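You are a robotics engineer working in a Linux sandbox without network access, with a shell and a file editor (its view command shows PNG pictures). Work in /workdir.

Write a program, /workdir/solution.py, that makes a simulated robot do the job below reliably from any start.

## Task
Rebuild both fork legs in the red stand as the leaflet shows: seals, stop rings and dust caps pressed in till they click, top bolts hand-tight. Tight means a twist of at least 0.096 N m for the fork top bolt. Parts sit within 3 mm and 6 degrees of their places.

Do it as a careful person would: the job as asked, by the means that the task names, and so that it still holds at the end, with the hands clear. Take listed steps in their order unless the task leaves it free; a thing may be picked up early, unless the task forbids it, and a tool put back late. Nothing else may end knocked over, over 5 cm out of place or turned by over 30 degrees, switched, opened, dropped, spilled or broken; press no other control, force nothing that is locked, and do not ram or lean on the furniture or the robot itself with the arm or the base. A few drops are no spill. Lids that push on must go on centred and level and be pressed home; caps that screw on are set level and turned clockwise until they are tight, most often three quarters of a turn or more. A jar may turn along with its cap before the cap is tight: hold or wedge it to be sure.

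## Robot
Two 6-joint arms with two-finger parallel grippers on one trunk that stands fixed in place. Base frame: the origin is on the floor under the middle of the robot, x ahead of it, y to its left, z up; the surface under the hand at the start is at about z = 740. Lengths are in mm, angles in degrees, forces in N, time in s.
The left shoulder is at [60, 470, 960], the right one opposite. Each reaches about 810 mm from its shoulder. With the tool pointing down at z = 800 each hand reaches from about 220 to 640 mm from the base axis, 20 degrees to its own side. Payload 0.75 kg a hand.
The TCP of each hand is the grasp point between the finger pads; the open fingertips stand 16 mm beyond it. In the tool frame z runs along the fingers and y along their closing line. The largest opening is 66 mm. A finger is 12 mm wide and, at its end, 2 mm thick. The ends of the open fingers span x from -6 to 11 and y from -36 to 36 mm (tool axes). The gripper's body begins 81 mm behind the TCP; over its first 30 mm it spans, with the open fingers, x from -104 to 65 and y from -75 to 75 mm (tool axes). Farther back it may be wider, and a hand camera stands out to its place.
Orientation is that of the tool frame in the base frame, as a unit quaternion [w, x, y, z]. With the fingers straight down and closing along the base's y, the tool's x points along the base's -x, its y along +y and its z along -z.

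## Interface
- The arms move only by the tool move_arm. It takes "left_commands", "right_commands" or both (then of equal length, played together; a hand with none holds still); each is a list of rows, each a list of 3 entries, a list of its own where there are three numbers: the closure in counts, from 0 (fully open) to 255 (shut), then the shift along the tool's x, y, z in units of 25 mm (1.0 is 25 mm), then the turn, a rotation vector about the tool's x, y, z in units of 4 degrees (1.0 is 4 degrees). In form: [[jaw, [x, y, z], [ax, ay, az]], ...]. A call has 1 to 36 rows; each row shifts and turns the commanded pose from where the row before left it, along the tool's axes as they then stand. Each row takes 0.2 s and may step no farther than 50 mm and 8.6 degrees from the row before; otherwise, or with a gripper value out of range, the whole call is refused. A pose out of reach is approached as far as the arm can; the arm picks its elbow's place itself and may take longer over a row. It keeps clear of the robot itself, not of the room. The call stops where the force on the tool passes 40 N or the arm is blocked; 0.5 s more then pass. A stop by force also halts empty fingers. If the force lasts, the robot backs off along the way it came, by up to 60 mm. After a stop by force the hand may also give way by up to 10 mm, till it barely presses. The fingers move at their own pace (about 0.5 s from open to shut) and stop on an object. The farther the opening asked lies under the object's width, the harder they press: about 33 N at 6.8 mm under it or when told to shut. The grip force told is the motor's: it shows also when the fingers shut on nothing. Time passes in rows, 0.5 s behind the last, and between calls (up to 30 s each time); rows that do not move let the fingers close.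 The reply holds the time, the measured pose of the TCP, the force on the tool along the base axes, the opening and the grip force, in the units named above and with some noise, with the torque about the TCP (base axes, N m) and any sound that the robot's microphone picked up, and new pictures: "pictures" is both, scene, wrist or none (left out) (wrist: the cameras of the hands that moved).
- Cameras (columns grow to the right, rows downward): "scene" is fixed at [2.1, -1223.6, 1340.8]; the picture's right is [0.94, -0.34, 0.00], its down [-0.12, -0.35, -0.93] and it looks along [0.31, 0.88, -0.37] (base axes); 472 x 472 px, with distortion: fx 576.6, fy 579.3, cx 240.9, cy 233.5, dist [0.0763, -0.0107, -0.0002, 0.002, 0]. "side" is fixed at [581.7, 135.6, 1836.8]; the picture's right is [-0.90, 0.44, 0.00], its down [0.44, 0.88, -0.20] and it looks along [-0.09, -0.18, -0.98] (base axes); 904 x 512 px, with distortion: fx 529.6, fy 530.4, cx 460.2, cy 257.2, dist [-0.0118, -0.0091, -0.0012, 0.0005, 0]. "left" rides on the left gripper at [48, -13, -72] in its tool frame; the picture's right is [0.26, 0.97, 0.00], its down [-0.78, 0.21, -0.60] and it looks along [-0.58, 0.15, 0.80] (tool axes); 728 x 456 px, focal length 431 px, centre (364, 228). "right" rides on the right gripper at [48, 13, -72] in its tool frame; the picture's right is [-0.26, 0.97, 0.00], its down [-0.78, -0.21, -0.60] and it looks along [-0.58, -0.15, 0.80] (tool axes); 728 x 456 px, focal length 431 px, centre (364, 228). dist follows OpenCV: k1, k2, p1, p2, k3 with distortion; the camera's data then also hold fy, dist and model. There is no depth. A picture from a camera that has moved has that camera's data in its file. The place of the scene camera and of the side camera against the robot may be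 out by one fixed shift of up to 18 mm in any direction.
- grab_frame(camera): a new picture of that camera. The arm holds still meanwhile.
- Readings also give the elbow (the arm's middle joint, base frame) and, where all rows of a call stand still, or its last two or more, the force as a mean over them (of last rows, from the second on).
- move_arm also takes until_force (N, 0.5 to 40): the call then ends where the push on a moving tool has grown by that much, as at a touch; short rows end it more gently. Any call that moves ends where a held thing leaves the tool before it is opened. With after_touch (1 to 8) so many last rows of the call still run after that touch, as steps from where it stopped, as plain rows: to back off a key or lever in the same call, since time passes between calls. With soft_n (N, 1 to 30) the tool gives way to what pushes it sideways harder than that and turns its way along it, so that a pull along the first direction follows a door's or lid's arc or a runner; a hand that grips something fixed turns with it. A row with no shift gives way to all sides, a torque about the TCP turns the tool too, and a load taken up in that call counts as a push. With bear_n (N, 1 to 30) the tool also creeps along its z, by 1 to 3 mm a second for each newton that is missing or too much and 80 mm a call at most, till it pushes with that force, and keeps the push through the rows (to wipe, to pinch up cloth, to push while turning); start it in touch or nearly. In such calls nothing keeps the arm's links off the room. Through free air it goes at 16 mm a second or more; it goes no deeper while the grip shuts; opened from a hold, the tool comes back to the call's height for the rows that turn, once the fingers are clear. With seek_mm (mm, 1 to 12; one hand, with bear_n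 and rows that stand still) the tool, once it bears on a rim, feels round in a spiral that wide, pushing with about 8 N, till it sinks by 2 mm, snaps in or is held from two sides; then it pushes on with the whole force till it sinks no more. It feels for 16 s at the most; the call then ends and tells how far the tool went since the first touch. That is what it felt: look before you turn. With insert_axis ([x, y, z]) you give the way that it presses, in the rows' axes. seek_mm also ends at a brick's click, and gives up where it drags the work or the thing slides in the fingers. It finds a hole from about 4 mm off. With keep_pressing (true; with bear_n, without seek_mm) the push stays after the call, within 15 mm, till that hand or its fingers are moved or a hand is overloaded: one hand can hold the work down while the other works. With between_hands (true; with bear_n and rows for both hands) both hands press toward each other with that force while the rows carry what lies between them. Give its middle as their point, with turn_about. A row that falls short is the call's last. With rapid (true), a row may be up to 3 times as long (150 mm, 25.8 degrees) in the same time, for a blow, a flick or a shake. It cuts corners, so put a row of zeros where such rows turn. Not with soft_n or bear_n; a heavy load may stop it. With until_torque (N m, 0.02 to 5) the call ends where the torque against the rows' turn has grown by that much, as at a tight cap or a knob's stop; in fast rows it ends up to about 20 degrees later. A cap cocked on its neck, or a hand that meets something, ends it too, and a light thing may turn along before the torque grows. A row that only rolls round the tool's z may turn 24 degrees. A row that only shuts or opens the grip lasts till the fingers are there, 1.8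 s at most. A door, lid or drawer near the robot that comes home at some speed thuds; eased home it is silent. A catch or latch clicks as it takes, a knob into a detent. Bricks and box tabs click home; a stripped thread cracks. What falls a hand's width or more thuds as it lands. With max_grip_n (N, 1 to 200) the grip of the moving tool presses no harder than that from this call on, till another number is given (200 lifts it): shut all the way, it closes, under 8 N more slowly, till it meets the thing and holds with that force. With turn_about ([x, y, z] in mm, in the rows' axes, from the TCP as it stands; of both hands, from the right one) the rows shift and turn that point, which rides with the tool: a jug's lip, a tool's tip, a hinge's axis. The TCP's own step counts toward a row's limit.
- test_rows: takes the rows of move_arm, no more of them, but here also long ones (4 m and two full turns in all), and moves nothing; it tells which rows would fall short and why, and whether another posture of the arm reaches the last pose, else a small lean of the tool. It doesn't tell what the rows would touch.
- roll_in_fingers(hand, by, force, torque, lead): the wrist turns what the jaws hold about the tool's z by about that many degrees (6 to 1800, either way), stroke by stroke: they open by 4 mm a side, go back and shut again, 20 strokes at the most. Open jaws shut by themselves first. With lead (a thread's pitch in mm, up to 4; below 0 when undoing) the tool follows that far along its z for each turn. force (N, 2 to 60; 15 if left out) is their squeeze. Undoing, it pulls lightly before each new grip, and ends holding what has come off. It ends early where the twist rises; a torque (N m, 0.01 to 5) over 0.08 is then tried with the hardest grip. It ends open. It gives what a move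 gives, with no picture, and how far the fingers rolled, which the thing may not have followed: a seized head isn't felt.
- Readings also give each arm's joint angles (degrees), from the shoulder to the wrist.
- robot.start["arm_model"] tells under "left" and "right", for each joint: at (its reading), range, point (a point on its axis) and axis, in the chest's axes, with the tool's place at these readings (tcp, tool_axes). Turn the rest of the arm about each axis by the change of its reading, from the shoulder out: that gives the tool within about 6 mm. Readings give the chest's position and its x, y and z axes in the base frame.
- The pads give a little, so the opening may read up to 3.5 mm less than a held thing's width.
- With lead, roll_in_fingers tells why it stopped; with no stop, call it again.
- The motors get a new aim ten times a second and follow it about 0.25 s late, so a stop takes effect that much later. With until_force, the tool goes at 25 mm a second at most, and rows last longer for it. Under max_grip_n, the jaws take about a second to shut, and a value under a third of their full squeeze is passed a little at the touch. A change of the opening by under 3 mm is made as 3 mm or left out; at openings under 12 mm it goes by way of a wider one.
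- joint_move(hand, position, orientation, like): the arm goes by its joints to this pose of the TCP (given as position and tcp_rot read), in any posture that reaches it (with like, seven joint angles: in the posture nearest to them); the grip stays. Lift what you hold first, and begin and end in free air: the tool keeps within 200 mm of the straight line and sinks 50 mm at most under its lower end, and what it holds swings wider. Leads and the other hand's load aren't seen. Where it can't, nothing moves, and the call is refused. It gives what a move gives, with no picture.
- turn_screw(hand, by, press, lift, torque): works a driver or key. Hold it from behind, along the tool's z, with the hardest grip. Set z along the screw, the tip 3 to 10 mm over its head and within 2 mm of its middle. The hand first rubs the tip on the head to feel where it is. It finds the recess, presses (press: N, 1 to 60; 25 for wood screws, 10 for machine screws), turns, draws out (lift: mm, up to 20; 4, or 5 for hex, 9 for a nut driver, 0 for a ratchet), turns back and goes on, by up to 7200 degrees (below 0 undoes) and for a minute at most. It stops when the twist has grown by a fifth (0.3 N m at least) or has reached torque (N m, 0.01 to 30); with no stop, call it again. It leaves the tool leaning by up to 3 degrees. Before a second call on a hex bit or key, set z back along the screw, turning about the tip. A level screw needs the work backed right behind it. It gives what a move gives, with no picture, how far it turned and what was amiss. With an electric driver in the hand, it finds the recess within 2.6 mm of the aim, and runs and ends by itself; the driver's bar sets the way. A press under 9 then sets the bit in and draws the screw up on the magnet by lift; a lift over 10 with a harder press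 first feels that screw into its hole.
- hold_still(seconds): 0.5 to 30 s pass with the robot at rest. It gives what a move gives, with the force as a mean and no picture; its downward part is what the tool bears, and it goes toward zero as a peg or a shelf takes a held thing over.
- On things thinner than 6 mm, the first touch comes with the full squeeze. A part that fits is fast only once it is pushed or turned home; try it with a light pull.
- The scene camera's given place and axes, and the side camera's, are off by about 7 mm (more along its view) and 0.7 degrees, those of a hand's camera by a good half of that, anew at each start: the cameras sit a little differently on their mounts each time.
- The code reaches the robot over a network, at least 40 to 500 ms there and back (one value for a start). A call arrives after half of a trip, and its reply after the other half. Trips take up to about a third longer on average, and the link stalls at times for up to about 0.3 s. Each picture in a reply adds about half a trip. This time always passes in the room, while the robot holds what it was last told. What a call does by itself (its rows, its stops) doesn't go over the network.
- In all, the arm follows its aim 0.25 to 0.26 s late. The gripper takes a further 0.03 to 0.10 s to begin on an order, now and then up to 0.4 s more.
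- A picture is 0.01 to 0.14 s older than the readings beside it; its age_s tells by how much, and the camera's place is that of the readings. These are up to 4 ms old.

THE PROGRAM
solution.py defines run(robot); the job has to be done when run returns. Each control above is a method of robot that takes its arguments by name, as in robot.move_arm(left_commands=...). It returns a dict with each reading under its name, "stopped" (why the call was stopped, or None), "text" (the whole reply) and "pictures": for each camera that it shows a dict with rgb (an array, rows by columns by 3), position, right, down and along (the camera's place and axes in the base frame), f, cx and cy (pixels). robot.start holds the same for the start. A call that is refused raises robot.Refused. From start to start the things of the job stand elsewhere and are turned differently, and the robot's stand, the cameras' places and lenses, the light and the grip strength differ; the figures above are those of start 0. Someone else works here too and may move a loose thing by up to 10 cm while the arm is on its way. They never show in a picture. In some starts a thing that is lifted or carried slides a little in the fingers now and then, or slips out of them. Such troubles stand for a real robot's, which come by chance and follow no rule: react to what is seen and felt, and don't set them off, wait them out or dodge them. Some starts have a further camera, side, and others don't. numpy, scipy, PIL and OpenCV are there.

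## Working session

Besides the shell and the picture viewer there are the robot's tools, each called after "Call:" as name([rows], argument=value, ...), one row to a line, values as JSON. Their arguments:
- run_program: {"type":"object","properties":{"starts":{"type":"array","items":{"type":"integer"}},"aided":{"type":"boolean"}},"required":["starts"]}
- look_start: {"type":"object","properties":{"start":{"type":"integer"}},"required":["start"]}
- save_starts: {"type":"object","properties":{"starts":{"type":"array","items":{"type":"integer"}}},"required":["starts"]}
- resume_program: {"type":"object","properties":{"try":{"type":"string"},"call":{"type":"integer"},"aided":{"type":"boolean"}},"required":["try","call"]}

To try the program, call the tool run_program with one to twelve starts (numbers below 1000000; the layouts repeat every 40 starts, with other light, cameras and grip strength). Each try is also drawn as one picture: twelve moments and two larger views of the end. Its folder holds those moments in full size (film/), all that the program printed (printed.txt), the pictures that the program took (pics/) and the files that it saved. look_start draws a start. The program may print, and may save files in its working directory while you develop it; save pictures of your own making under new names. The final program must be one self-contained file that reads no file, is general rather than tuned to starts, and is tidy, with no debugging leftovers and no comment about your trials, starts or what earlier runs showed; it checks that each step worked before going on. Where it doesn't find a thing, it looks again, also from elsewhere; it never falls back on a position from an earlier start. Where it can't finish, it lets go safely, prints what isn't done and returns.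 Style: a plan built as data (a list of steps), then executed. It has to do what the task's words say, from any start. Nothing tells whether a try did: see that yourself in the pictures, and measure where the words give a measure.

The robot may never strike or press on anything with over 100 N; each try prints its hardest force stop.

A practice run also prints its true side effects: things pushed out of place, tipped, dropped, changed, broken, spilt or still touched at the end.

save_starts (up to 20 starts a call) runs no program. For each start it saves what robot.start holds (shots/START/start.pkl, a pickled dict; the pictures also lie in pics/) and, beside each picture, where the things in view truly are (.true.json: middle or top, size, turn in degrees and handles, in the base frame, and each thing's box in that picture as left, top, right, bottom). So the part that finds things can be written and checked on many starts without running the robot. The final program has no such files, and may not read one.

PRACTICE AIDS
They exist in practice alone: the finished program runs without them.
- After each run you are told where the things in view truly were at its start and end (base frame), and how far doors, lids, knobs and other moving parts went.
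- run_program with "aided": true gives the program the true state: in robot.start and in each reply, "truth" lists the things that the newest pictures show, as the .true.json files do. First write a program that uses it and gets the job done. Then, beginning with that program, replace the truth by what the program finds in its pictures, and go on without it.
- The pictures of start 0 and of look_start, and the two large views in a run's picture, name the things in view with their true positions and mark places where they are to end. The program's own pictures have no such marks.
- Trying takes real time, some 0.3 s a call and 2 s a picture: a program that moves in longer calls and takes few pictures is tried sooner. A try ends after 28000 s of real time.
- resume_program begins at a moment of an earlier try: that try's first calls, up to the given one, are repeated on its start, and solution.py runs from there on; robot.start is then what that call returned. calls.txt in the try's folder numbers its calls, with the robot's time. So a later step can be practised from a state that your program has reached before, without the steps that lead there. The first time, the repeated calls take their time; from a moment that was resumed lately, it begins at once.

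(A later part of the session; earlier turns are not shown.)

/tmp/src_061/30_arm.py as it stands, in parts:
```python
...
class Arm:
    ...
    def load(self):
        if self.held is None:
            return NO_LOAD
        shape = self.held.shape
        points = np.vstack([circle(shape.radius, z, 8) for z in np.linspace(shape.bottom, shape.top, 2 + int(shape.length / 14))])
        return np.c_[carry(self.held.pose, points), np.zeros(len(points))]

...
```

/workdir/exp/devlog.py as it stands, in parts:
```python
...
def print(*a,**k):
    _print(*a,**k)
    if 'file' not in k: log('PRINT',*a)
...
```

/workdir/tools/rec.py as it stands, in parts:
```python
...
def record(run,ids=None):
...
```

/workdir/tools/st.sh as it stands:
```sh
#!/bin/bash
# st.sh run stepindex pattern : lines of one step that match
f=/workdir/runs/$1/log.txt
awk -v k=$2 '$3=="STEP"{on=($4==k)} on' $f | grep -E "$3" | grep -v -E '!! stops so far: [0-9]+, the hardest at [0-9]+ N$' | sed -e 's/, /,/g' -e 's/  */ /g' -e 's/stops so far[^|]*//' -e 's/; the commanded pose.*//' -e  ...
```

```bash
cd /workdir && cat src/70_fetching.py && cat src/60_parts.py
```

```text
# ---------------------------------------------------------------------------------------------------- fetching parts

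STOCK = dict({kind: 2 for kind in HANDLING}, driver=1)
SURE, SEEN = 0.6, 0.45
SURE_OF = {"ring": 0.45, "damper": 0.52, "spring": 0.55, "spacer": 0.68}
PINCH = frame([2.0, 0, 8])
PAD_GIVE = 0.35
SKEWS, RELAY_COST = (0, 20, -20, 30, -30, 40, -40), 9.0
BY_THE_THREAD = np.array([grasp(tilt, roll, height, 2) for tilt in range(118, 143, 4) for roll in (0, 180) for height in (-3, -7)])
# How far a part is tipped and how high it is over the floor when it is let go, from the best way to the last resort.
RELEASES = ((0, 0), (7, 0), (14, 1), (24, 4), (40, 15))


def spread_of(arm):
    """How far the held part may have shifted and turned about the pinch."""
    lean = HANDLING[arm.held.kind].lean
    return np.array([2.0, 0.5, 2.0, lean, 6.0, lean])


def squeeze_of(arm):
    """How the fingers, whose pads give a little, make a held rubber ring oval, as a stretch of its own frame."""
    if not HANDLING[arm.held.kind].gap:
        return np.eye(3)
    across = unit(arm.held.pose[1, :3] * [1, 1, 0])
    width = arm.gap + PAD_GIVE * arm.grip_force
    return np.eye(3) - max(0.0, 1 - width / (2 * arm.held.shape.radius)) * np.outer(across, across)


class Porter(Crew):
    """Knows where the loose parts lie, and takes them up and puts them down."""

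    def __init__(self, robot):
        super().__init__(robot)
        self.fitted, self.driver_home = set(), None

    def missing(self, kind):
        held = [arm.held for arm in self.arms.values() if arm.held]
        return (STOCK[kind] - sum(part.kind == kind for part in self.room.parts + held)
                - sum((hand, kind) in self.fitted for hand in HANDS))

    def note(self, fits):
        """Notes the surest of some sightings (part, by how much it is surer than need be), as far as parts are missing."""
        for part, surplus in sorted(fits, key=lambda fit: -fit[1]):
            if surplus > 0 and self.missing(part.kind) > 0 and not taken(part.place, self.room.parts):
                self.room.add(part)

    def census(self, views, kinds, low=TABLE_LOW, high=TABLE_HIGH):
        """Notes the missing parts of these kinds that the views show, at their homes or anywhere else."""
        for home in self.room.homes:
            if home.kind in kinds and not taken(home.place, self.room.parts):
                others = bodies_near(home.place, self.room.parts)
                part, sureness = refit(best_views(views, home.pose, others), home.kind, home.pose, others, 1.0, 0.5)
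                self.note([(Part(home.kind, home.pose) if norm(part.place - home.place) < 2.5 else part, sureness - SEEN)])
        self.note([(part, sureness - SURE_OF.get(kind, SURE)) for kind in kinds if self.missing(kind) > 0
                   for part, sureness in spot(views, kind, low, high, self.room.parts)])

    def take_stock(self):
        """Finds the kit and all its loose parts."""
        views = [view for arm in self.arms.values() for view in self.survey(arm)]
        self.room.parts = [part for part in self.room.parts if part.place[2] > RIM - 30]
        self.census(views, STOCK)
        for kind in STOCK:
            self.search(kind)

    def search(self, kind, around=None):
        """Looks for the missing parts of a kind: round a place, all over the table, and last for such as lean on something."""
        cells, all_views = floor_cells(TABLE_LOW + 30, TABLE_HIGH - 30), []
        apart = norm((cells - (DRIVER_HOME if around is None else around))[:, :2])
        for radius, distance in ((125, 270), (300, 320), (900, 360))[2 * (around is None):]:
            for arm in sorted(self.arms.values(), key=lambda arm: norm(cells[apart.argmin()] - arm.base)):
                own = cells[(apart < radius) & (cells[:, 1] * SIDE[arm.hand] > -70)]
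                if self.missing(kind) <= 0 or len(own) < 10:
                    continue
                self.park(arm.other)
                self.unanchor(arm)
                views, margin = [], 25 + SHAPES[kind].top
                for view in self.sweep(arm, own, distance):
                    views.append(view)
                    self.census(views, [kind], own[:, :2].min(0) - margin, own[:, :2].max(0) + margin)
                    if self.missing(kind) <= 0:
                        return
                all_views += views
        for part, sureness in spot_leaning(all_views, kind, self.room.parts) if SHAPES[kind].length < 30 else ():
            self.note([(part, sureness - SURE_OF.get(kind, SURE))])
            if self.missing(kind) <= 0:
                return

    def sight(self, arm, part):
        """Looks at a part from near by and corrects its pose. A part that is not there any more counts as lost."""
        view, = self.look(arm)
        tubes = [Part("tube", frame(LEG[hand] + Z * (TUBE_TOP - SHAPES["tube"].top))) for hand in HANDS
                 if (hand, "tube") in self.fitted]
        others = bodies_near(part.place, tubes + [other for other in self.room.parts if other is not part])
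        if view.shows(carry(part.pose, circle(part.shape.radius / 2)), others).mean() < 0.25 and part.kind != "tube":
            return
        level = abs(part.pose[2, 2]) > 0.996 or (abs(part.pose[2, 2]) < 0.02 and part.kind in HOLDERS)
        found, sureness = refit([view], part.kind, part.pose, others, 2.0, 0.7 if level else 4.0, (26, 9, 4, 2))
        if sureness < SEEN:
            self.mislay(arm, part, "the %s is not where it was" % part.kind)
        part.pose = found.pose

    def mislay(self, arm, part, why):
        """Takes a loose part for lost, so that it is looked for anew."""
        self.room.parts.remove(part)
        arm.lost = part
        raise Trouble(why)

    def approach(self, arm, part, wish):
        """Brings the open hand before a part and looks at it. Gives the best pick, if there is one."""
        for attempt in range(5):
            pick, expected = plan_pick(arm, part, wish), part.pose
            if np.isinf(pick.cost):
                return None
            arm.jaw = jaw_for(pick.gap)
            arm.shunned.append(arm.joints_for(part.pose @ pick.grasp))
            if arm.travel_to_any([arm.joints_for(drawn_back(part.pose @ pick.grasp, ENTRY))]):
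                self.sight(arm, part)
                knuckle = carry(pick.grasp, -Z * 22)
                if norm(carry(part.pose, knuckle) - carry(expected, knuckle)) < 4 + 2 * attempt:
                    return pick
                arm.shunned.pop()
        return None

    def take(self, arm, part, wish):
        """Picks a part up in the best way, which is shunned from then on if it fails. Tells whether there is a way at all."""
        self.park(arm.other)
        self.unanchor(arm)
        pick = self.approach(arm, part, wish)
        if pick is None:
            return False
        arm.glide(drawn_back(part.pose @ pick.grasp, HOVER), 12)
        self.sight(arm, part)
        goal = part.pose @ pick.grasp
        tips = carry(goal, finger_balls(pick.gap)[:, :3])
        grazing = self.room.distance(tips, [part] + [(hand, part.kind) for hand in HANDS]).min() < 1.0
        goal = shifted(goal, Z * 2 * grazing)
        arm.glide(shifted(drawn_back(goal, 1), Z), 7)
        arm.settle(goal, PINCH[:3, 3], 0.8, 1.2, 10, height=0.6)
        if grazing:
            arm.dip(PINCH[:3, 3], 4)
        self.grip(arm, part)
        arm.rise(45)
        self.find_in_hand(arm, self.look(arm))
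        arm.shunned.pop()
        self.room.homes = [home for home in self.room.homes if norm(home.place - part.place) > 10]
        return True

    def grip(self, arm, part):
        """Shuts the fingers on a part, which draws its axis into their middle plane."""
        handling, pose = HANDLING[part.kind], inverse(arm.pose) @ part.pose
        if handling.either_end and pose[2, 2] > 0:
            pose = pose @ UPSIDE_DOWN
        if part.kind == "driver" and self.driver_home is None:
            self.driver_home = part.pose if part.pose[2, 2] > 0.99 else frame(DRIVER_HOME)
        middle, axis = pose[:3, 3], pose[:3, 2]
        pinched = middle + axis * ((PINCH[:3, 3] - middle) @ axis)
        straight = frame(pinched * [1, 0, 1], turn_onto(axis, axis * [1, 0, 1]))
        self.room.parts.remove(part)
        arm.held = Part(part.kind, straight @ shifted(pose, -pinched))
        if part.kind in SOFT:
            arm.set_gap(handling.width + 1.5, 2, max_grip_n=handling.force)
        arm.set_gap(handling.gap, 3, max_grip_n=handling.force)
        if arm.gap > handling.width if handling.gap else not arm.feels_held():
            arm.lose()

    def find_in_hand(self, arm, views, others=()):
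        """Measures how the held part sits in the fingers, also when it has swung or slid in them. Tells whether it is seen."""
        kind, tool = arm.held.kind, views[0].tool
        pivot = tool @ PINCH

        def fitted(guess):
            pose, share, count = fit_body(views, arm.held.shape, guess, spread_of(arm), pivot, others, (25, 8, 4, 2),
                                          squeeze_of(arm))
            return (0.6 * share + 0.4 * likeness(views, kind, pose, others)) * (count > 15), share, pose

        sureness, share, pose = fitted(tool @ arm.held.pose)
        if sureness < 0.62:
            guesses = [shifted(pivot @ frame(np.zeros(3), about(1, swing)) @ inverse(PINCH) @ arm.held.pose, -Z * slide)
                       for slide in (0, 5, 10) for swing in (0, 7, -7, 15, -15, 28, -28) if slide or swing]
            guesses.sort(key=lambda guess: -likeness(views, kind, guess, others))
            best = max(map(fitted, guesses[:2]), key=lambda fit: fit[0])
            if best[0] > max(0.55 if others else 0.42, sureness + 0.08) and best[1] > share:
                sureness, _, pose = best
        if not arm.feels_held() and (sureness < 0.4 or not HANDLING[kind].gap):
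            arm.lose()
        if sureness > 0.35:
            arm.held.pose = inverse(tool) @ pose
        return sureness > 0.35

    def let_go(self, arm):
        """Opens the fingers and takes the hand away. Gives the part as it was at that moment."""
        part, arm.held = Part(arm.held.kind, arm.pose @ arm.held.pose), None
        arm.set_gap(release_gap(part.kind), 2)
        self.room.parts.append(part)
        arm.clear_off()
        return part

    def rests(self, arm, kind):
        """Poses in which a part can be laid aside on an arm's half of the tray: in its holder, or where there is most room."""
        if kind in HOLDERS and not taken(holder_pose(kind, arm.hand)[:3, 3], self.room.parts):
            return [holder_pose(kind, arm.hand)]
        cells = floor_cells((320, 40), (540, 340)) * [1, SIDE[arm.hand], 1]
        around = np.array([circle(radius, 0, 20) for radius in range(0, 70, 5)])
        room = np.cumprod((self.room.distance(cells[:, None, None] + around) > 5.5).all(2), 1).sum(1)
        spots = [cells[np.argmax(room - norm(cells[:, :2] - [x, y * SIDE[arm.hand]]) / 40)] for x, y in ((420, 250), (340, 70))]
        return [shifted(pose, np.r_[spot[:2], TRAY]) for spot in spots for pose in attitudes(kind) if pose[2, 2] > -0.5]

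    def shared_rests(self, arm, kind):
        """Upright poses on the strip of table in front of the tray, which both arms reach."""
        shape = SHAPES[kind]
        spots = [np.array([TRAY_LOW[0] - shape.radius - 2, y * SIDE[arm.hand], TABLE]) for y in (60, 110) if shape.length < 30]
        return [frame(spot - Z * shape.bottom) for spot in spots
                if not any(taken(point, self.room.parts) for point in spot + circle(shape.radius + 8))]

    @staticmethod
    def leant(arm, poses, lean):
        """Poses of the held part, tipped so that the fingers point more steeply down, and no lower than they were."""
        tools = poses @ inverse(arm.held.pose)
        headings = about(2, np.degrees(np.arctan2(tools[..., 1, 2], tools[..., 0, 2])))
        tipped = frame(poses[..., :3, 3], headings @ about(1, lean) @ np.swapaxes(headings, -1, -2) @ poses[..., :3, :3])
        outline = carry(inverse(arm.held.pose), arm.load[:, :3])
        sunk = (poses[..., 2, :3] @ outline.T).min(-1) - (tipped[..., 2, :3] @ outline.T).min(-1)
        return shifted(tipped, Z * np.maximum(sunk, 0)[..., None])

    def set_down(self, arm, rests):
        """Puts the held part down at the handiest of some poses, tipped only if it must be, and looks whether it stays."""
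        kind, angles = arm.held.kind, np.arange(-180, 180, 6)
        self.park(arm.other)
        self.unanchor(arm)
        resting = np.array([turned_about(rest, angles) for rest in rests]).reshape(-1, 4, 4)
        given = np.tile(np.abs(angles) / 4 * (kind == "driver"), len(rests)) + 3 * (resting[:, 2, 2] < 0.5)
        poses = np.array([shifted(self.leant(arm, resting, lean), Z * drop) for lean, drop in RELEASES])
        tools, posts = poses @ inverse(arm.held.pose), [(hand, kind) for hand in HANDS if kind in THIN]
        cost = pose_costs(arm, [tools, shifted(tools, Z * 45)], release_gap(kind), posts, -4.0,
                          given=given + np.sum(RELEASES, 1)[:, None])
        if np.isinf(cost.min()):
            raise Trouble("the %s hand finds no way to put the %s down" % (arm.hand, kind))
        best = np.unravel_index(cost.argmin(), cost.shape)
        if not arm.travel_to_any([arm.joints_for(shifted(tools[best], Z * 45))]):
            raise Trouble("the %s hand cannot get to where it would put the %s down" % (arm.hand, kind))
        self.find_in_hand(arm, self.look(arm))
        goal = poses[best] @ inverse(arm.held.pose)
        goal = shifted(goal, Z * max(0.0, -1 - self.room.distance(carry(goal, finger_balls(arm.gap)[:, :3]), posts).min()))
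        arm.glide(shifted(goal, Z * 6))
        arm.settle(goal, arm.held.place, 1.0, 1.5, 5, hover=(2.5, 9))
        for _ in range(2):
            if arm.above(goal, arm.held.place) > 1.5:
                arm.dip(arm.held.place, arm.above(goal, arm.held.place) + 1)
        part = self.let_go(arm)
        part.pose = resting[best[1]]
        self.room.homes.append(Part(kind, part.pose))
        self.sight(arm, part)

    def put_aside(self, arm):
        """Puts the driver back where it stood, and any other part where it can be taken up anew."""
        if arm.held.kind == "driver":
            self.set_down(arm, [self.driver_home])
            self.driver_home = None
        else:
            self.set_down(arm, self.rests(arm, arm.held.kind))

    def relays(self, arm, part, wish):
        """The ways to move a part, with either hand and in any grasp, to where the arm can take it as it wishes."""
        grasps = grasps_of(part.kind, ALL_TILTS)[0]
        costs = np.zeros(len(grasps))
        if part.kind == "bolt":
            grasps, costs = np.vstack([grasps, BY_THE_THREAD]), np.r_[costs, np.full(len(BY_THE_THREAD), 15)]
        rests = self.rests(arm, part.kind) + self.shared_rests(arm, part.kind)
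        handy = np.array([plan_pick(arm, Part(part.kind, rest), wish).cost for rest in rests])
        skews = SKEWS if part.shape.length < 30 and abs(part.pose[2, 2]) < 0.5 else SKEWS[:1]
        for porter in (arm, arm.other):
            reach = [plan_pick(porter, part, Wish(grasps, costs, skew)).cost for skew in skews]
            for k in np.flatnonzero(np.isfinite(handy + min(reach))):
                carrying = Wish(grasps, costs + set_down_costs(porter, part.kind, grasps, rests[k]), skews[np.argmin(reach)])
                yield handy[k] + plan_pick(porter, part, carrying).cost + RELAY_COST, porter, carrying, rests[k]

    def make_handy(self, arm, part, wish):
        """Moves a part to a better place first where that costs less than to take it as it lies. Gives the part."""
        direct = plan_pick(arm, part, wish).cost
        if np.isinf(direct) or (part.shape.length < 30 and direct > wish.costs.min() + 2 * RELAY_COST):
            for cost, porter, carrying, rest in sorted(self.relays(arm, part, wish), key=lambda relay: relay[0])[:4]:
                if cost < direct and self.take(porter, part, carrying):
                    self.set_down(porter, [rest])
                    return self.room.parts[-1]
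        return part

    def fetch(self, arm, kind, spot):
        """Takes up a part so that the arm can then hold it upright at a spot."""
        for hand in self.arms.values():
            if hand.held and (hand is not arm or hand.held.kind != kind):
                self.put_aside(hand)
        if arm.held:
            return
        grasps, costs = grasps_of(kind)
        wish = Wish(grasps, costs + set_down_costs(arm, kind, grasps_of(kind, swung=True)[0], frame(spot)))
        if not any(part.kind == kind for part in self.room.parts):
            self.search(kind)
        parts = [part for part in self.room.parts if part.kind == kind]
        if not parts:
            raise Trouble("no %s is to be seen" % kind)
        part = self.make_handy(arm, max(parts, key=lambda part: part.place[1] * SIDE[arm.hand] + 1000 * (part.place[2] > 900)), wish)
        if not self.take(arm, part, wish):
            self.mislay(arm, part, "the %s hand finds no way to take the %s" % (arm.hand, kind))
# ---------------------------------------------------------------------------------------------------- finding parts

DARK, PALE, GOLD, BLUE = range(4)
TRAY_COLOUR, WOOD_COLOUR = np.array([0.865, 1.0, 0.985]), np.array([0.99, 0.9, 0.74])
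# A part's main paint and, for parts of two paints, the other one with the height under which it shows.
COATS = {"washer": (GOLD,), "seal": (DARK,), "ring": (PALE,), "driver": (BLUE,), "tube": (PALE, GOLD, -111),
         "cap": (DARK,), "damper": (PALE,), "spring": (DARK,), "spacer": (PALE,), "bolt": (GOLD, PALE, -1.2)}
OUTLINES = dict(SHAPES, ring=Shape((16.2, -1.4, 0), (18.6, -1.4, 0), (18.6, 0.6, 0), (16.2, 0.6, 0)))
LYING_SLOPE = {"tube": 0, "damper": 2.7, "spring": 0, "spacer": 0, "bolt": -13, "driver": 3.9}
OVERTURNING = ("driver", "cap", "bolt")
MAP_CELL = 1.5
TABLE_LOW, TABLE_HIGH = np.array([230.0, -620]), np.array([760.0, 530])


def ramp(value, zero, one):
    return np.clip((value - zero) / (one - zero), 0, 1)


def light_in(view):
    """The light's colour and strength as tray and table show them, if the view shows enough of these."""
    cells = floor_cells((260, -500), (610, 500))
    cells[:, 2] = floor_at(cells[:, :2])
    cells = cells[view.shows(cells, STAND + LEGS, 3)]
    if len(cells) <= 30:
        return None
    return np.median(sample(view.rgb, view.project(cells)) / np.where(cells[:, 2:] == TRAY, TRAY_COLOUR, WOOD_COLOUR), 0)


def paints_of(view):
    """How dark, pale, golden and blue each pixel is, in the light that its camera has seen from high up."""
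    if view.paints is None:
        light, here = view.arm.light, light_in(view)
        if here is not None:
            light = light * np.clip(here.mean() / light.mean(), 0.85, 1.1)
        r, g, b = cv2.split(cv2.GaussianBlur((view.rgb / (255 * light)).astype(np.float32), (0, 0), 0.6))
        value, warmth, green = (r + g + b) / 3, (r - b) / (r + b + 0.1), (g - r) / (g + r + 0.1)
        grey = ramp(np.abs(warmth + 0.01), 0.13, 0.08)
        view.paints = packed(np.dstack([
            ramp(value, 0.62, 0.5) * ramp(np.abs(warmth + 0.03), 0.16, 0.1),
            ramp(value, 0.5, 0.62) * grey * np.maximum(ramp(green, 0.055, 0.03), ramp(value, 1.3, 1.5)),
            np.maximum(ramp(warmth, 0.22, 0.3), ramp(g - b, 0.27, 0.37)) * ramp(green, -0.3, -0.22),
            ramp(warmth, -0.18, -0.28)]), np.uint8)
    return view.paints


def likeness(views, kind, pose, others=()):
    """How well a part at this pose and the patches of its paints cover each other (0 to 1)."""
    shape, (paint, *lower) = OUTLINES[kind], COATS[kind]
    count = np.arange(900)
    around = np.sqrt(count * 0.7548777 % 1)[:, None] * (shape.radius + 4) * about(2, count * 137.50776)[:, :, 0]
    local = around + Z * (shape.bottom - 3 + (shape.length + 6) * (count * 0.5698403 % 1))[:, None]
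    points, both, either = carry(pose, local), 0.0, 1e-6
    for view in views:
        clear = view.shows(points, others, 1.5)
        if clear.mean() > 0.08:
            eye = carry(inverse(pose), view.camera[:3, 3])
            heights = shape.hit(eye, local[clear] + 400 * unit(local[clear] - eye))
            seen, inside = sample(paints_of(view), view.project(points[clear])), np.isfinite(heights)
            right = np.where(heights < lower[1], seen[:, lower[0]], seen[:, paint]) if lower else seen[:, paint]
            weight = 1 / norm(eye)
            both += weight * right[inside].sum()
            either += weight * (inside.sum() + seen[~inside, paint].sum())
    return both / either


def attitudes(kind):
    """The poses in which a part can rest on a level floor at the origin."""
    shape, poses = SHAPES[kind], []
    if shape.length < 70:
        poses.append(frame(-Z * shape.bottom))
        if kind in OVERTURNING:
            poses.append(frame(Z * shape.top, about(0, 180)))
    if kind in LYING_SLOPE:
        step = np.clip(700 / shape.length, 4, 22.5)
        yaws = np.arange(0, 180 if HANDLING[kind].either_end else 360, step)
        poses += list(frame(Z * 0.9 * shape.radius, about(2, yaws) @ about(1, 90 - LYING_SLOPE[kind])))
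    return poses


def leanings(kind):
    """The poses in which a short part can lean on something, with its lowest point on a floor at the origin."""
    shape = SHAPES[kind]
    return [frame(Z * (shape.radius * np.sin(np.radians(tilt)) - shape.bottom * np.cos(np.radians(tilt))),
                  about(2, way) @ about(1, tilt)) for tilt in (15, 30, 45, 60) for way in range(0, 360, 30)]


def footprint(kind, pose):
    """A pattern that answers to a part's main paint as seen from above, with none of that paint round it."""
    shape, (_, *lower) = OUTLINES[kind], COATS[kind]
    reach = np.abs(pose[:2, 2]) * shape.length / 2 + shape.radius + 6
    grid = np.stack(np.meshgrid(*[MAP_CELL * np.arange(-int(r / MAP_CELL), int(r / MAP_CELL) + 1) for r in reach], [-50],
                                indexing="ij"), -1)[:, :, 0]
    heights = shape.hit(carry(inverse(pose), Z * 1e4), carry(inverse(pose), grid.reshape(-1, 3))).reshape(grid.shape[:2])
    inside = (heights >= (lower[1] if lower else -np.inf)).astype(np.float32)
    around = cv2.dilate(inside, cv2.getStructuringElement(cv2.MORPH_ELLIPSE, (7, 7))) - inside
    return inside / (inside.sum() + 1e-6) - 0.8 * around / (around.sum() + 1e-6)


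def paint_beside(view, paint, known):
    """The picture of one paint, without what some known parts show of it."""
    image = paints_of(view)[..., paint].copy()
    for part in known:
        ends = np.vstack([circle(part.shape.radius + 2, height, 12) for height in (part.shape.bottom, part.shape.top)])
        if view.in_frame(carry(part.pose, ends), -400).all():
            cv2.fillConvexPoly(image, cv2.convexHull(view.project(carry(part.pose, ends)).astype(np.int32)), 0)
    return image


def rough_places(views, kind, poses, low, high, known=()):
    """For each patch like the part that the pictures show when laid onto the floor, some poses moved there."""
    total, count = 0.0, 0.05
    for view in views:
        points, values, seen = floor_picture(view, paint_beside(view, COATS[kind][0], known), low, high, MAP_CELL,
                                             min(pose[2, 3] for pose in poses) + 2 * (kind == "bolt"))
        way = view.camera[:3, 3] - points
        weight = seen * ramp(unit(way)[..., 2], 0.3, 0.8) * (300 / np.maximum(norm(way), 200)) ** 2
        total, count = total + weight * values, count + weight
    scores = np.array([cv2.filter2D((total / count).astype(np.float32), -1, footprint(kind, pose)) for pose in poses])
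    best = scores.max(0) * open_floor(points)
    peaks = np.argwhere((best == cv2.dilate(best, np.ones((15, 15)))) & (best > 0.2))
    for i, j in peaks[np.argsort(-best[tuple(peaks.T)])][:10]:
        window = np.s_[max(i - 6, 0):i + 7, max(j - 6, 0):j + 7]
        spots = points[window].reshape(-1, 3)[scores[(slice(None),) + window].reshape(len(poses), -1).argmax(1)]
        yield [shifted(pose, np.r_[spot[:2], floor_at(spot[:2])]) for pose, spot in zip(poses, spots)]


def over_the_edge(kind, pose):
    """The pose itself and, near the tray's front or back edge, the poses of a part that hangs over it."""
    poses = [pose]
    for edge, side in ((TRAY_LOW[0], -1), (TRAY_HIGH[0], 1)):
        if abs(pose[0, 3] - edge) < SHAPES[kind].radius + 8 and SHAPES[kind].length < 70:
            middle = np.r_[pose[:2, 3], pose[2, 3] - floor_at(pose[:2, 3]) + TABLE + 5]
            poses += [frame(middle, about(1, side * tilt) @ pose[:3, :3]) for tilt in (16, 30)]
    return poses


def best_views(views, pose, others, count=3):
    """The nearest few views that show a place."""
    points = pose[:3, 3] + circle(14, 3, 8)
    worth = np.array([view.shows(points, others).mean() / norm(view.camera[:3, 3] - pose[:3, 3]) for view in views])
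    return [views[k] for k in np.argsort(-worth)[:count] if worth[k] > 1 / 900]


def refit(views, kind, pose, others, shift=3.0, tilt=4.0, reaches=(12, 4, 2)):
    """Fits a resting part to the views. Gives the part and how sure it is (0 to 1)."""
    shape = SHAPES[kind]
    spin = 25 if kind == "bolt" else 0.01
    lean = np.full(2, tilt * min(1.0, 40 / shape.length))
    spread = np.r_[np.maximum(shift * norm(pose[:2, :3].T), 0.6 + tilt / 4), lean, spin]
    pose, share, count = fit_body(views, shape, pose, spread, pivot=pose, others=others, reaches=reaches)
    return Part(kind, pose), (0.65 * likeness(views, kind, pose, others) + 0.35 * share) * (count > 15)


def best_fit(views, kind, guesses, others):
    """The best fit of a part from the likeliest of some poses, and its sureness."""
    alike = np.array([likeness(views, kind, guess, others) for guess in guesses])
    fits = [refit(views, kind, guesses[k], others, 2.5, 8.0, (20, 8, 4, 2)) for k in np.argsort(-alike)[:3]]
    return max(fits, key=lambda fit: fit[1])


def taken(place, known):
    """Whether a known part lies at a place, as seen from above."""
    for part in known:
        along = np.clip((place - part.place) @ part.pose[:3, 2], part.shape.bottom, part.shape.top)
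        if norm((carry(part.pose, Z * along) - place)[:2]) < part.shape.radius + 2:
            return True
    return False


def bodies_near(place, parts):
    return STAND + LEGS + [(part.shape, part.pose) for part in parts if norm(part.place - place) < 100 + part.shape.top]


def spot(views, kind, low, high, known):
    """The parts of a kind that the views may show between two corners, but for the known ones, each with its sureness."""
    found = []
    for poses in rough_places(views, kind, attitudes(kind), low, high):
        if taken(poses[0][:3, 3], known):
            continue
        others = bodies_near(poses[0][:3, 3], known)
        near = best_views(views, poses[0], others)
        poses = [variant for pose in poses for variant in over_the_edge(kind, pose)]
        alike = np.array([likeness(near, kind, pose, others) + 0.03 * (pose[2, 2] > 0.5) for pose in poses])
        fits = [refit(near, kind, poses[k], others) for k in np.argsort(-alike)[:4] if alike[k] > max(0.3, alike.max() - 0.15)]
        fits = [(part, sureness) for part, sureness in fits if part.place[0] > TABLE_EDGE + 4]
        found += sorted(fits, key=lambda fit: -fit[1] - 0.06 * (fit[0].pose[2, 2] > 0.5))[:1]
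    return found


def spot_leaning(views, kind, known):
    """The like for short parts that have fallen against something. It takes several views to tell their tilt."""
    tried = []
    for view in views:
        for poses in itertools.islice(rough_places([view], kind, leanings(kind), TABLE_LOW, TABLE_HIGH, known), 2):
            place = poses[0][:3, 3]
            others = bodies_near(place, known)
            near = best_views(views, poses[0], others, 4)
            if len(near) > 1 and sum(norm(other - place) < 15 for other in tried) < 3:
                tried.append(place)
                yield best_fit(near, kind, poses, others)
```

```bash
cd /workdir && cat tools/endtruth.py; cat > /tmp/lt.py <<'E'
import pickle,sys,numpy as np
for run in sys.argv[1:]:
    f=open('/workdir/runs/%s/record.pkl'%run,'rb'); last={}
    while True:
        try: d=pickle.load(f)
        except Exception: break
        if 'truth' not in d or not d['truth']: continue
        for t in d['truth']:
            if 'fork' in t['name']:
                last[(t['name'],t.get('id'),int(np.sign(t['centre'][1]-(d.get('kit')[1] if d.get('kit') is not None else 0))))]=(d['n'],t['centre'],t['tilt'],t.get('yaw'))
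    print(run)
    for k,v in sorted(last.items(),key=lambda kv:str(kv[0])): print('  ',k,v)
    print(list(t.keys()))
E
timeout 100 python3 /tmp/lt.py 061_start205 061_start226
```

```text
import pickle,sys,glob,numpy as np
for run in sorted(glob.glob('/workdir/runs/%s*'%sys.argv[1])):
    f=open(run+'/record.pkl','rb'); last=[]
    while True:
        try: r=pickle.load(f); last.append((r['truth'],r['kit']))
        except Exception: break
    seen={}
    for T,kit in last[-60:]:
        for t in T or []:
            c=np.array(t['centre'])-kit; n=t['name'].split()[-1]
            if abs(c[0]-465)<12 and abs(abs(c[1])-60)<8: seen[(n,'LR'[int(c[1]<0)])]=int(c[2])
    print(run[-3:],len(seen),[k for k in [(n,s) for n in 'washer seal ring tube cap rod spring spacer bolt'.split() for s in 'LR'] if k not in seen])
061_start205
   ('chrome fork tube', None, -1) (1391, [514.0, -11.0, 936.0], 0, -39.0)
   ('chrome fork tube', None, 1) (1391, [514.0, 109.0, 936.0], 0, 69.0)
   ('fork dust cap', None, 1) (1391, [514.0, 109.0, 964.0], 0, -128.0)
   ('fork oil seal', None, -1) (1391, [514.0, -11.0, 947.0], 0, 5.0)
   ('fork oil seal', None, 1) (1391, [514.0, 109.0, 947.0], 0, 53.0)
   ('fork top bolt', None, 1) (1391, [514.0, 109.0, 1068.0], 0, 63.0)
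   ('short fork spring', None, -1) (1391, [515.0, -11.0, 966.0], 0, 22.0)
   ('short fork spring', None, 1) (1391, [513.0, 108.0, 966.0], 0, 125.0)
['name', 'centre', 'size', 'yaw', 'tilt', 'foot_top_z']
061_start226
   ('chrome fork tube', None, -1) (1353, [515.0, -109.0, 936.0], 0, -30.0)
   ('chrome fork tube', None, 1) (1353, [515.0, 11.0, 936.0], 0, 106.0)
   ('fork dust cap', None, 1) (1353, [515.0, 11.0, 963.0], 0, 154.0)
   ('fork oil seal', None, -1) (1353, [515.0, -109.0, 947.0], 0, -137.0)
   ('fork oil seal', None, 1) (1353, [515.0, 11.0, 947.0], 0, 83.0)
   ('fork top bolt', None, 1) (1353, [515.0, 12.0, 1068.0], 0, 78.0)
   ('short fork spring', None, -1) (1353, [515.0, -108.0, 966.0], 0, 16.0)
   ('short fork spring', None, 1) (1353, [516.0, 11.0, 966.0], 0, 125.0)
['name', 'centre', 'size', 'yaw', 'tilt', 'foot_top_z']
```

```bash
cd /workdir && W=190 tools/st.sh 061_start205 3 'take|lower|lead_in|!!|PRINT|search|trace|rise|set_gap|spot' | head -60; W=190 tools/st.sh 061_start205 8 'take|lower|lead_in|!!|PRINT|search|trace|rise|swing|measure' | head -70
```

```text
253  > take left tube@[564,225.5,768]^[0,57.3,0]
267  set_gap left 0.00 gap 25.4 force 33.2
268  !! stopped in row 8 (left hand): the held thing left the tool
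269  PRINT left leg,tube in,gold end down: the tube is no longer in the left hand
269  > trace left
269  > search tube [562,227.7,811.3]
271  > take left tube@[564,225.5,768]^[0,57.3,0]
283  set_gap left 0.00 gap 25.4 force 33.5
284  rise left 45 gap 25.4/33.2 F [5,-2,-4] held [561.1,227.5,810.3]^[0,57.3,-0.3]
285  < take -> True
285  > lead_in left
301  > lower left
305  < lower -> True
305  < lead_in -> True
306  set_gap left 37 gap 37.4 force 0.1
307  > trace left
524  > take left bolt@[463.1,194.9,761.3]^[-0.4,0.3]
532  !! stopped in row 10 (left hand): the held thing left the tool
533  PRINT left leg,top bolt hand-tight: the bolt is no longer in the left hand
533  > trace left
533  > search bolt [465.3,195.9,805.2]
535  > take left bolt@[472.2,188.6,759.1]^[0.3,0.8]
548  rise left 45 gap 18.3/33 F [1,1,-2] held [473.3,190.4,805]^[0,0]
549  < take -> True
549  > lead_in left
564  > lower left
564  < lower -> True
564  < lead_in -> True
565  swing left -> False heading -86 gap 18.3 tq [-0.2,0.04,-0.05] helper gap 65.9
567  > trace left
579  measure_bolt left -> [465,60,1071.2]^[0,0] yaw 34 TRUE [465,61,1071] tilt 0
581  measure_bolt left -> [465,60,1071.2]^[0,0] yaw 34 TRUE [465,61,1071] tilt 0
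586  swing left -> False heading -96 gap 18.3 tq [-0.06,-0.11,0.25] helper gap 25.7
589  measure_bolt left -> [465,60,1071]^[0,0] yaw -96 TRUE [465,61,1071] tilt 0
593  swing left -> False heading -96 gap 18.3 tq [-0.32,-0.26,0.32] helper gap 25.7
596  measure_bolt left -> [465,60,1070.7]^[0,0] yaw -96 TRUE [465,61,1071] tilt 0
602  swing left -> False heading -96 gap 18.3 tq [-0.12,-0.25,0.34] helper gap 25.7
605  measure_bolt left -> [465,60,1069.7]^[0,0] yaw -95 TRUE [465,61,1071] tilt 0
610  swing left -> False heading -96 gap 18.3 tq [-0.27,-0.23,0.31] helper gap 25.7
613  measure_bolt left -> [465,60,1070]^[0,0] yaw -96 TRUE [465,61,1070] tilt 0
617  swing left -> False heading -96 gap 18.3 tq [-0.4,-0.27,0.3] helper gap 25.7
620  measure_bolt left -> [465,60,1069.7]^[0,0] yaw -95 TRUE [465,61,1070] tilt 0
624  swing left -> False heading -96 gap 18.3 tq [-0.2,-0.3,0.29] helper gap 25.7
627  measure_bolt left -> [465,60,1068.1]^[0,0] yaw -96 TRUE [465,61,1070] tilt 0
632  swing left -> False heading -96 gap 18.3 tq [-0.21,-0.15,0.29] helper gap 25.7
635  measure_bolt left -> [465,60,1068.1]^[0,0] yaw -95 TRUE [465,61,1069] tilt 0
639  swing left -> False heading -96 gap 18.3 tq [0.25,0.02,-0.03] helper gap 25.7
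642  measure_bolt left -> [465,60,1068]^[0,0] yaw -95 TRUE [465,61,1069] tilt 0
646  swing left -> False heading -96 gap 18.3 tq [-0.31,-0.13,0.27] helper gap 25.7
649  measure_bolt left -> [465,60,1067.8]^[0,0] yaw -95 TRUE [465,61,1069] tilt 0
656  swing left -> False heading -96 gap 18.3 tq [-0.41,-0.2,0.27] helper gap 25.7
659  measure_bolt left -> [465,60,1068.1]^[0,0] yaw -96 TRUE [465,61,1068] tilt 0
666  swing left -> False heading -96 gap 18.3 tq [-0.35,-0.16,0.27] helper gap 25.7
669  measure_bolt left -> [465,60,1068.1]^[0,0] yaw -95 TRUE [465,61,1068] tilt 0
673  swing left -> False heading -96 gap 18.3 tq [-0.14,0.02,0.04] helper gap 25.4
676  measure_bolt left -> [465,60,1068]^[0,0] yaw -95 TRUE [465,61,1068] tilt 0
681  swing left -> False heading -96 gap 20.7 tq [0.22,0.1,-0.03] helper gap 25.4
684  measure_bolt left -> [465,60,1068.1]^[0,0] yaw -56 TRUE [464,60,1068] tilt 0
688  !! stopped in row 3 (left hand): the torque grew by the amount asked
688  swing left -> True heading 0 gap 18.3 tq [-0.28,-0.08,-0.23] helper gap 25.4
691  measure_bolt left -> [465,60,1066.6]^[0,0] yaw 3 TRUE [464,60,1068] tilt 0
696  !! stopped in row 3 (left hand): the torque grew by the amount asked
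696  swing left -> True heading 1 gap 18.3 tq [-0.16,-0.2,-0.32] helper gap 25.4
```

```bash
cd /workdir && for r in runs/06[01]_*; do echo "$r left-the-tool $(grep -c 'held thing left' $r/log.txt) thud $(grep -c thud $r/log.txt) calls $(tail -1 $r/calls.txt | cut -c1-60)"; done; ls runs | awk -F'start' '{print $2%40}' | sort -n | uniq -c | tr '\n' ' '; ls -d runs/*start{5,45,85,125,165,205} 2>/dev/null; cat > /tmp/lt.py <<'E'
import pickle,sys,numpy as np
for run in sys.argv[1:]:
    f=open('/workdir/runs/%s/record.pkl'%run,'rb'); last={}
    while True:
        try: d=pickle.load(f)
        except Exception: break
        if 'truth' not in d or not d['truth']: continue
        for t in d['truth']:
            if 'fork' not in t['name'] or 'spring' in t['name']:
                last[(t['name'],int(np.sign(t['centre'][1]-(d.get('kit')[1] if d.get('kit') is not None else 0))))]=(d['n'],t['centre'],t['tilt'],t.get('yaw'))
    print(run)
    for k,v in sorted(last.items(),key=lambda kv:str(kv[0])): print('  ',k,v)
E
timeout 100 python3 /tmp/lt.py 061_start205 061_start234
```

```text
runs/060_start130 left-the-tool 1 thud 1 calls 1305 4200.3 s move_arm
runs/060_start142 left-the-tool 0 thud 2 calls 1350 3657.1 s move_arm
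runs/060_start147 left-the-tool 0 thud 4 calls 1381 3744.9 s move_arm
runs/060_start149 left-the-tool 0 thud 3 calls 1518 4200.7 s move_arm
runs/060_start151 left-the-tool 1 thud 4 calls 1421 3908.5 s move_arm
runs/060_start153 left-the-tool 2 thud 5 calls 1392 4202.1 s move_arm
runs/060_start155 left-the-tool 0 thud 4 calls 1487 3790.7 s move_arm
runs/060_start156 left-the-tool 0 thud 1 calls 1184 3585.5 s move_arm
runs/060_start158 left-the-tool 0 thud 2 calls 1615 4201.6 s move_arm
runs/060_start159 left-the-tool 1 thud 3 calls 1394 3559.6 s move_arm
runs/061_start203 left-the-tool 0 thud 4 calls 1218 3562.5 s move_arm
runs/061_start205 left-the-tool 3 thud 5 calls 1403 3971.8 s move_arm
runs/061_start210 left-the-tool 0 thud 4 calls 1475 3898.8 s move_arm
runs/061_start214 left-the-tool 0 thud 4 calls 1270 3523.6 s move_arm
runs/061_start219 left-the-tool 3 thud 6 calls 1466 4256.9 s move_arm
runs/061_start220 left-the-tool 0 thud 4 calls 1295 3508.7 s move_arm
runs/061_start222 left-the-tool 0 thud 4 calls 1628 4401.3 s move_arm
runs/061_start226 left-the-tool 0 thud 4 calls 1366 3866.3 s move_arm
runs/061_start228 left-the-tool 1 thud 4 calls 1342 3418.5 s move_arm
runs/061_start229 left-the-tool 0 thud 4 calls 1333 3557.3 s move_arm
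runs/061_start234 left-the-tool 0 thud 5 calls 1361 3906.7 s move_arm
runs/061_start236 left-the-tool 0 thud 4 calls 1122 3381.0 s move_arm
     40 0       5 1       4 2       6 3       8 4       2 5       7 6       2 7       4 8      10 10       2 11       3 12       3 13       1 14       1 15       1 16       1 18       4 19       1 20       9 22       1 25       1 26       1 27       3 28       7 29       2 30       2 31       2 32       3 33       3 34       2 35       3 36       1 38       1 39 runs/042_start5
runs/061_start205
061_start205
   ('backing washer', -1) (1391, [514.0, -11.0, 940.0], 0, -166.0)
   ('backing washer', 1) (1391, [514.0, 109.0, 940.0], 0, 166.0)
   ('damper rod', -1) (1391, [514.0, -12.0, 856.0], 0, 35.0)
   ('damper rod', 1) (1391, [514.0, 109.0, 856.0], 0, 140.0)
   ('short fork spring', -1) (1391, [515.0, -11.0, 966.0], 0, 22.0)
   ('short fork spring', 1) (1391, [513.0, 108.0, 966.0], 0, 125.0)
   ('spring spacer', -1) (1391, [514.0, -11.0, 1039.0], 0, 86.0)
   ('spring spacer', 1) (1391, [514.0, 109.0, 1039.0], 0, 135.0)
   ('wire stop ring', -1) (1391, [514.0, -11.0, 953.0], 0, 129.0)
   ('wire stop ring', 1) (1391, [514.0, 109.0, 953.0], 0, 156.0)
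061_start234
   ('backing washer', -1) (1347, [514.0, -9.0, 940.0], 0, -146.0)
   ('backing washer', 1) (1347, [514.0, 111.0, 940.0], 0, 166.0)
   ('damper rod', -1) (1347, [514.0, -10.0, 856.0], 0, 24.0)
   ('damper rod', 1) (1347, [514.0, 111.0, 856.0], 0, 104.0)
   ('short fork spring', -1) (1347, [514.0, -10.0, 966.0], 0, 23.0)
   ('short fork spring', 1) (1347, [515.0, 110.0, 966.0], 0, 130.0)
   ('spring spacer', -1) (1347, [514.0, -9.0, 1039.0], 0, 86.0)
   ('spring spacer', 1) (1347, [514.0, 110.0, 1039.0], 0, 144.0)
   ('wire stop ring', -1) (1347, [514.0, -10.0, 953.0], 0, -83.0)
   ('wire stop ring', 1) (1347, [514.0, 111.0, 953.0], 0, 166.0)
```

```bash
cd /workdir && cat runs/061_start203/printed.txt; grep -n STEP runs/061_start203/log.txt; W=200 tools/st.sh 061_start203 17 'take|plan_pick|PRINT|travel|!!|set_down|make_handy|refit' | head -70
```

```text
left leg, top bolt hand-tight: the left hand finds no way to take the bolt
left leg, top bolt hand-tight: the left hand finds no way to take the bolt
left leg, top bolt hand-tight: the left hand finds no way to take the bolt
left leg, top bolt hand-tight: the left hand finds no way to take the bolt
left leg, top bolt hand-tight: the left hand finds no way to take the bolt
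left leg, top bolt hand-tight: the left hand finds no way to take the bolt
left leg, top bolt hand-tight: the left hand finds no way to take the bolt
left leg, top bolt hand-tight: the left hand finds no way to take the bolt
left leg, top bolt hand-tight: the left hand finds no way to take the bolt
not done: left leg, top bolt hand-tight
71:  62    217  STEP 0 left washer
172: 104    343  STEP 1 left seal
335: 198    601  STEP 2 left ring
490: 281    824  STEP 3 left tube
557: 317    916  STEP 4 left cap
703: 405   1161  STEP 5 left damper
777: 438   1244  STEP 6 left spring
915: 525   1425  STEP 7 left spacer
986: 552   1506  STEP 8 left bolt
1938: 643   2018  STEP 9 right washer
2009: 668   2088  STEP 10 right seal
2174: 761   2354  STEP 11 right ring
2330: 835   2540  STEP 12 right tube
2404: 874   2637  STEP 13 right cap
2522: 938   2805  STEP 14 right damper
2600: 974   2894  STEP 15 right spring
2679:1017   2997  STEP 16 right spacer
2755:1054   3088  STEP 17 right bolt
1054  > make_handy right bolt@[409.1,-469.5,755]^[-0.2,0.8]
1054  plan_pick right bolt@[409.1,-469.5,755]^[-0.2,0.8] -> cost -1 gap 38 tilt 54 roll 0
1054  < make_handy -> bolt@[409.1,-469.5,755]^[-0.2,0.8]
1054  > take right bolt@[409.1,-469.5,755]^[-0.2,0.8]
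1055  travel left gap 66/0 F [5,0,7] miss [1,-0.2,0.1,-1.2,-0.3,1]
1055  plan_pick right bolt@[409.1,-469.5,755]^[-0.2,0.8] -> cost -1 gap 38 tilt 54 roll 0
1056  travel right gap 38.5/0 F [-6,3,-1] miss [0.4,0.7,-0.2,0.4,0.3,-0.2]
1057  refit (v401) bolt -> (bolt@[409.1,-469.3,754]^[0.1,-0.3] 0.78) TRUE far
1059  refit (v402) bolt -> (bolt@[409.1,-468.7,753.7]^[0.2,-0.4] 0.69) TRUE far
1065  < take -> True
1066  travel right gap 18.2/33 F [-1,0,-3] held [466.9,-61,1108]^[-0.5,0.2] miss [-0.1,0,-0.4,-0.6,0.1,0.2]
1067  travel left gap 66/0 F [-7,8,-8] miss [-0.4,0.5,-0.9,0.6,0.9,-0.3]
1079  travel right gap 66/0 F [10,5,1] miss [-0.1,0.1,-0.1,0,-0.4,-0.2]
1080  refit (v412 v413) bolt -> (bolt@[465,-60,1071.6]^[-0.3,-0.2] 0.85) TRUE far
1080  refit (v412 v413) bolt -> (bolt@[465,-60,1071.6]^[-0.4,-0.2] 0.85) TRUE far
1080  refit (v412 v413) bolt -> (bolt@[465,-60,1071.6]^[-0.3,-0.3] 0.85) TRUE far
1081  travel right gap 66/0 F [-3,-2,-9] miss [-1.2,0.2,-0,1.1,0.2,-1]
1083  travel left gap 46/0.1 F [-1,2,0] miss [-0.1,-0,0.1,-0.6,-0.2,0.6]
1088  travel right gap 33/0.1 F [5,4,2] miss [0.5,0,-0,-0.6,0.2,0]
1203  !! stopped in row 13 (right hand): the torque grew by the amount asked
1210  !! stopped in row 3 (right hand): the torque grew by the amount asked
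1214  travel right gap 32.8/0.2 F [6,-3,8] miss [-1.7,0.2,0.3,1.9,-0.6,-1.3]
1218  travel left gap 45.8/0.1 F [-1,-1,-2] miss [0.4,0.3,0.5,-0.6,-0.2,0.2]
1218  PRINT not done: left leg,top bolt hand-tight
```

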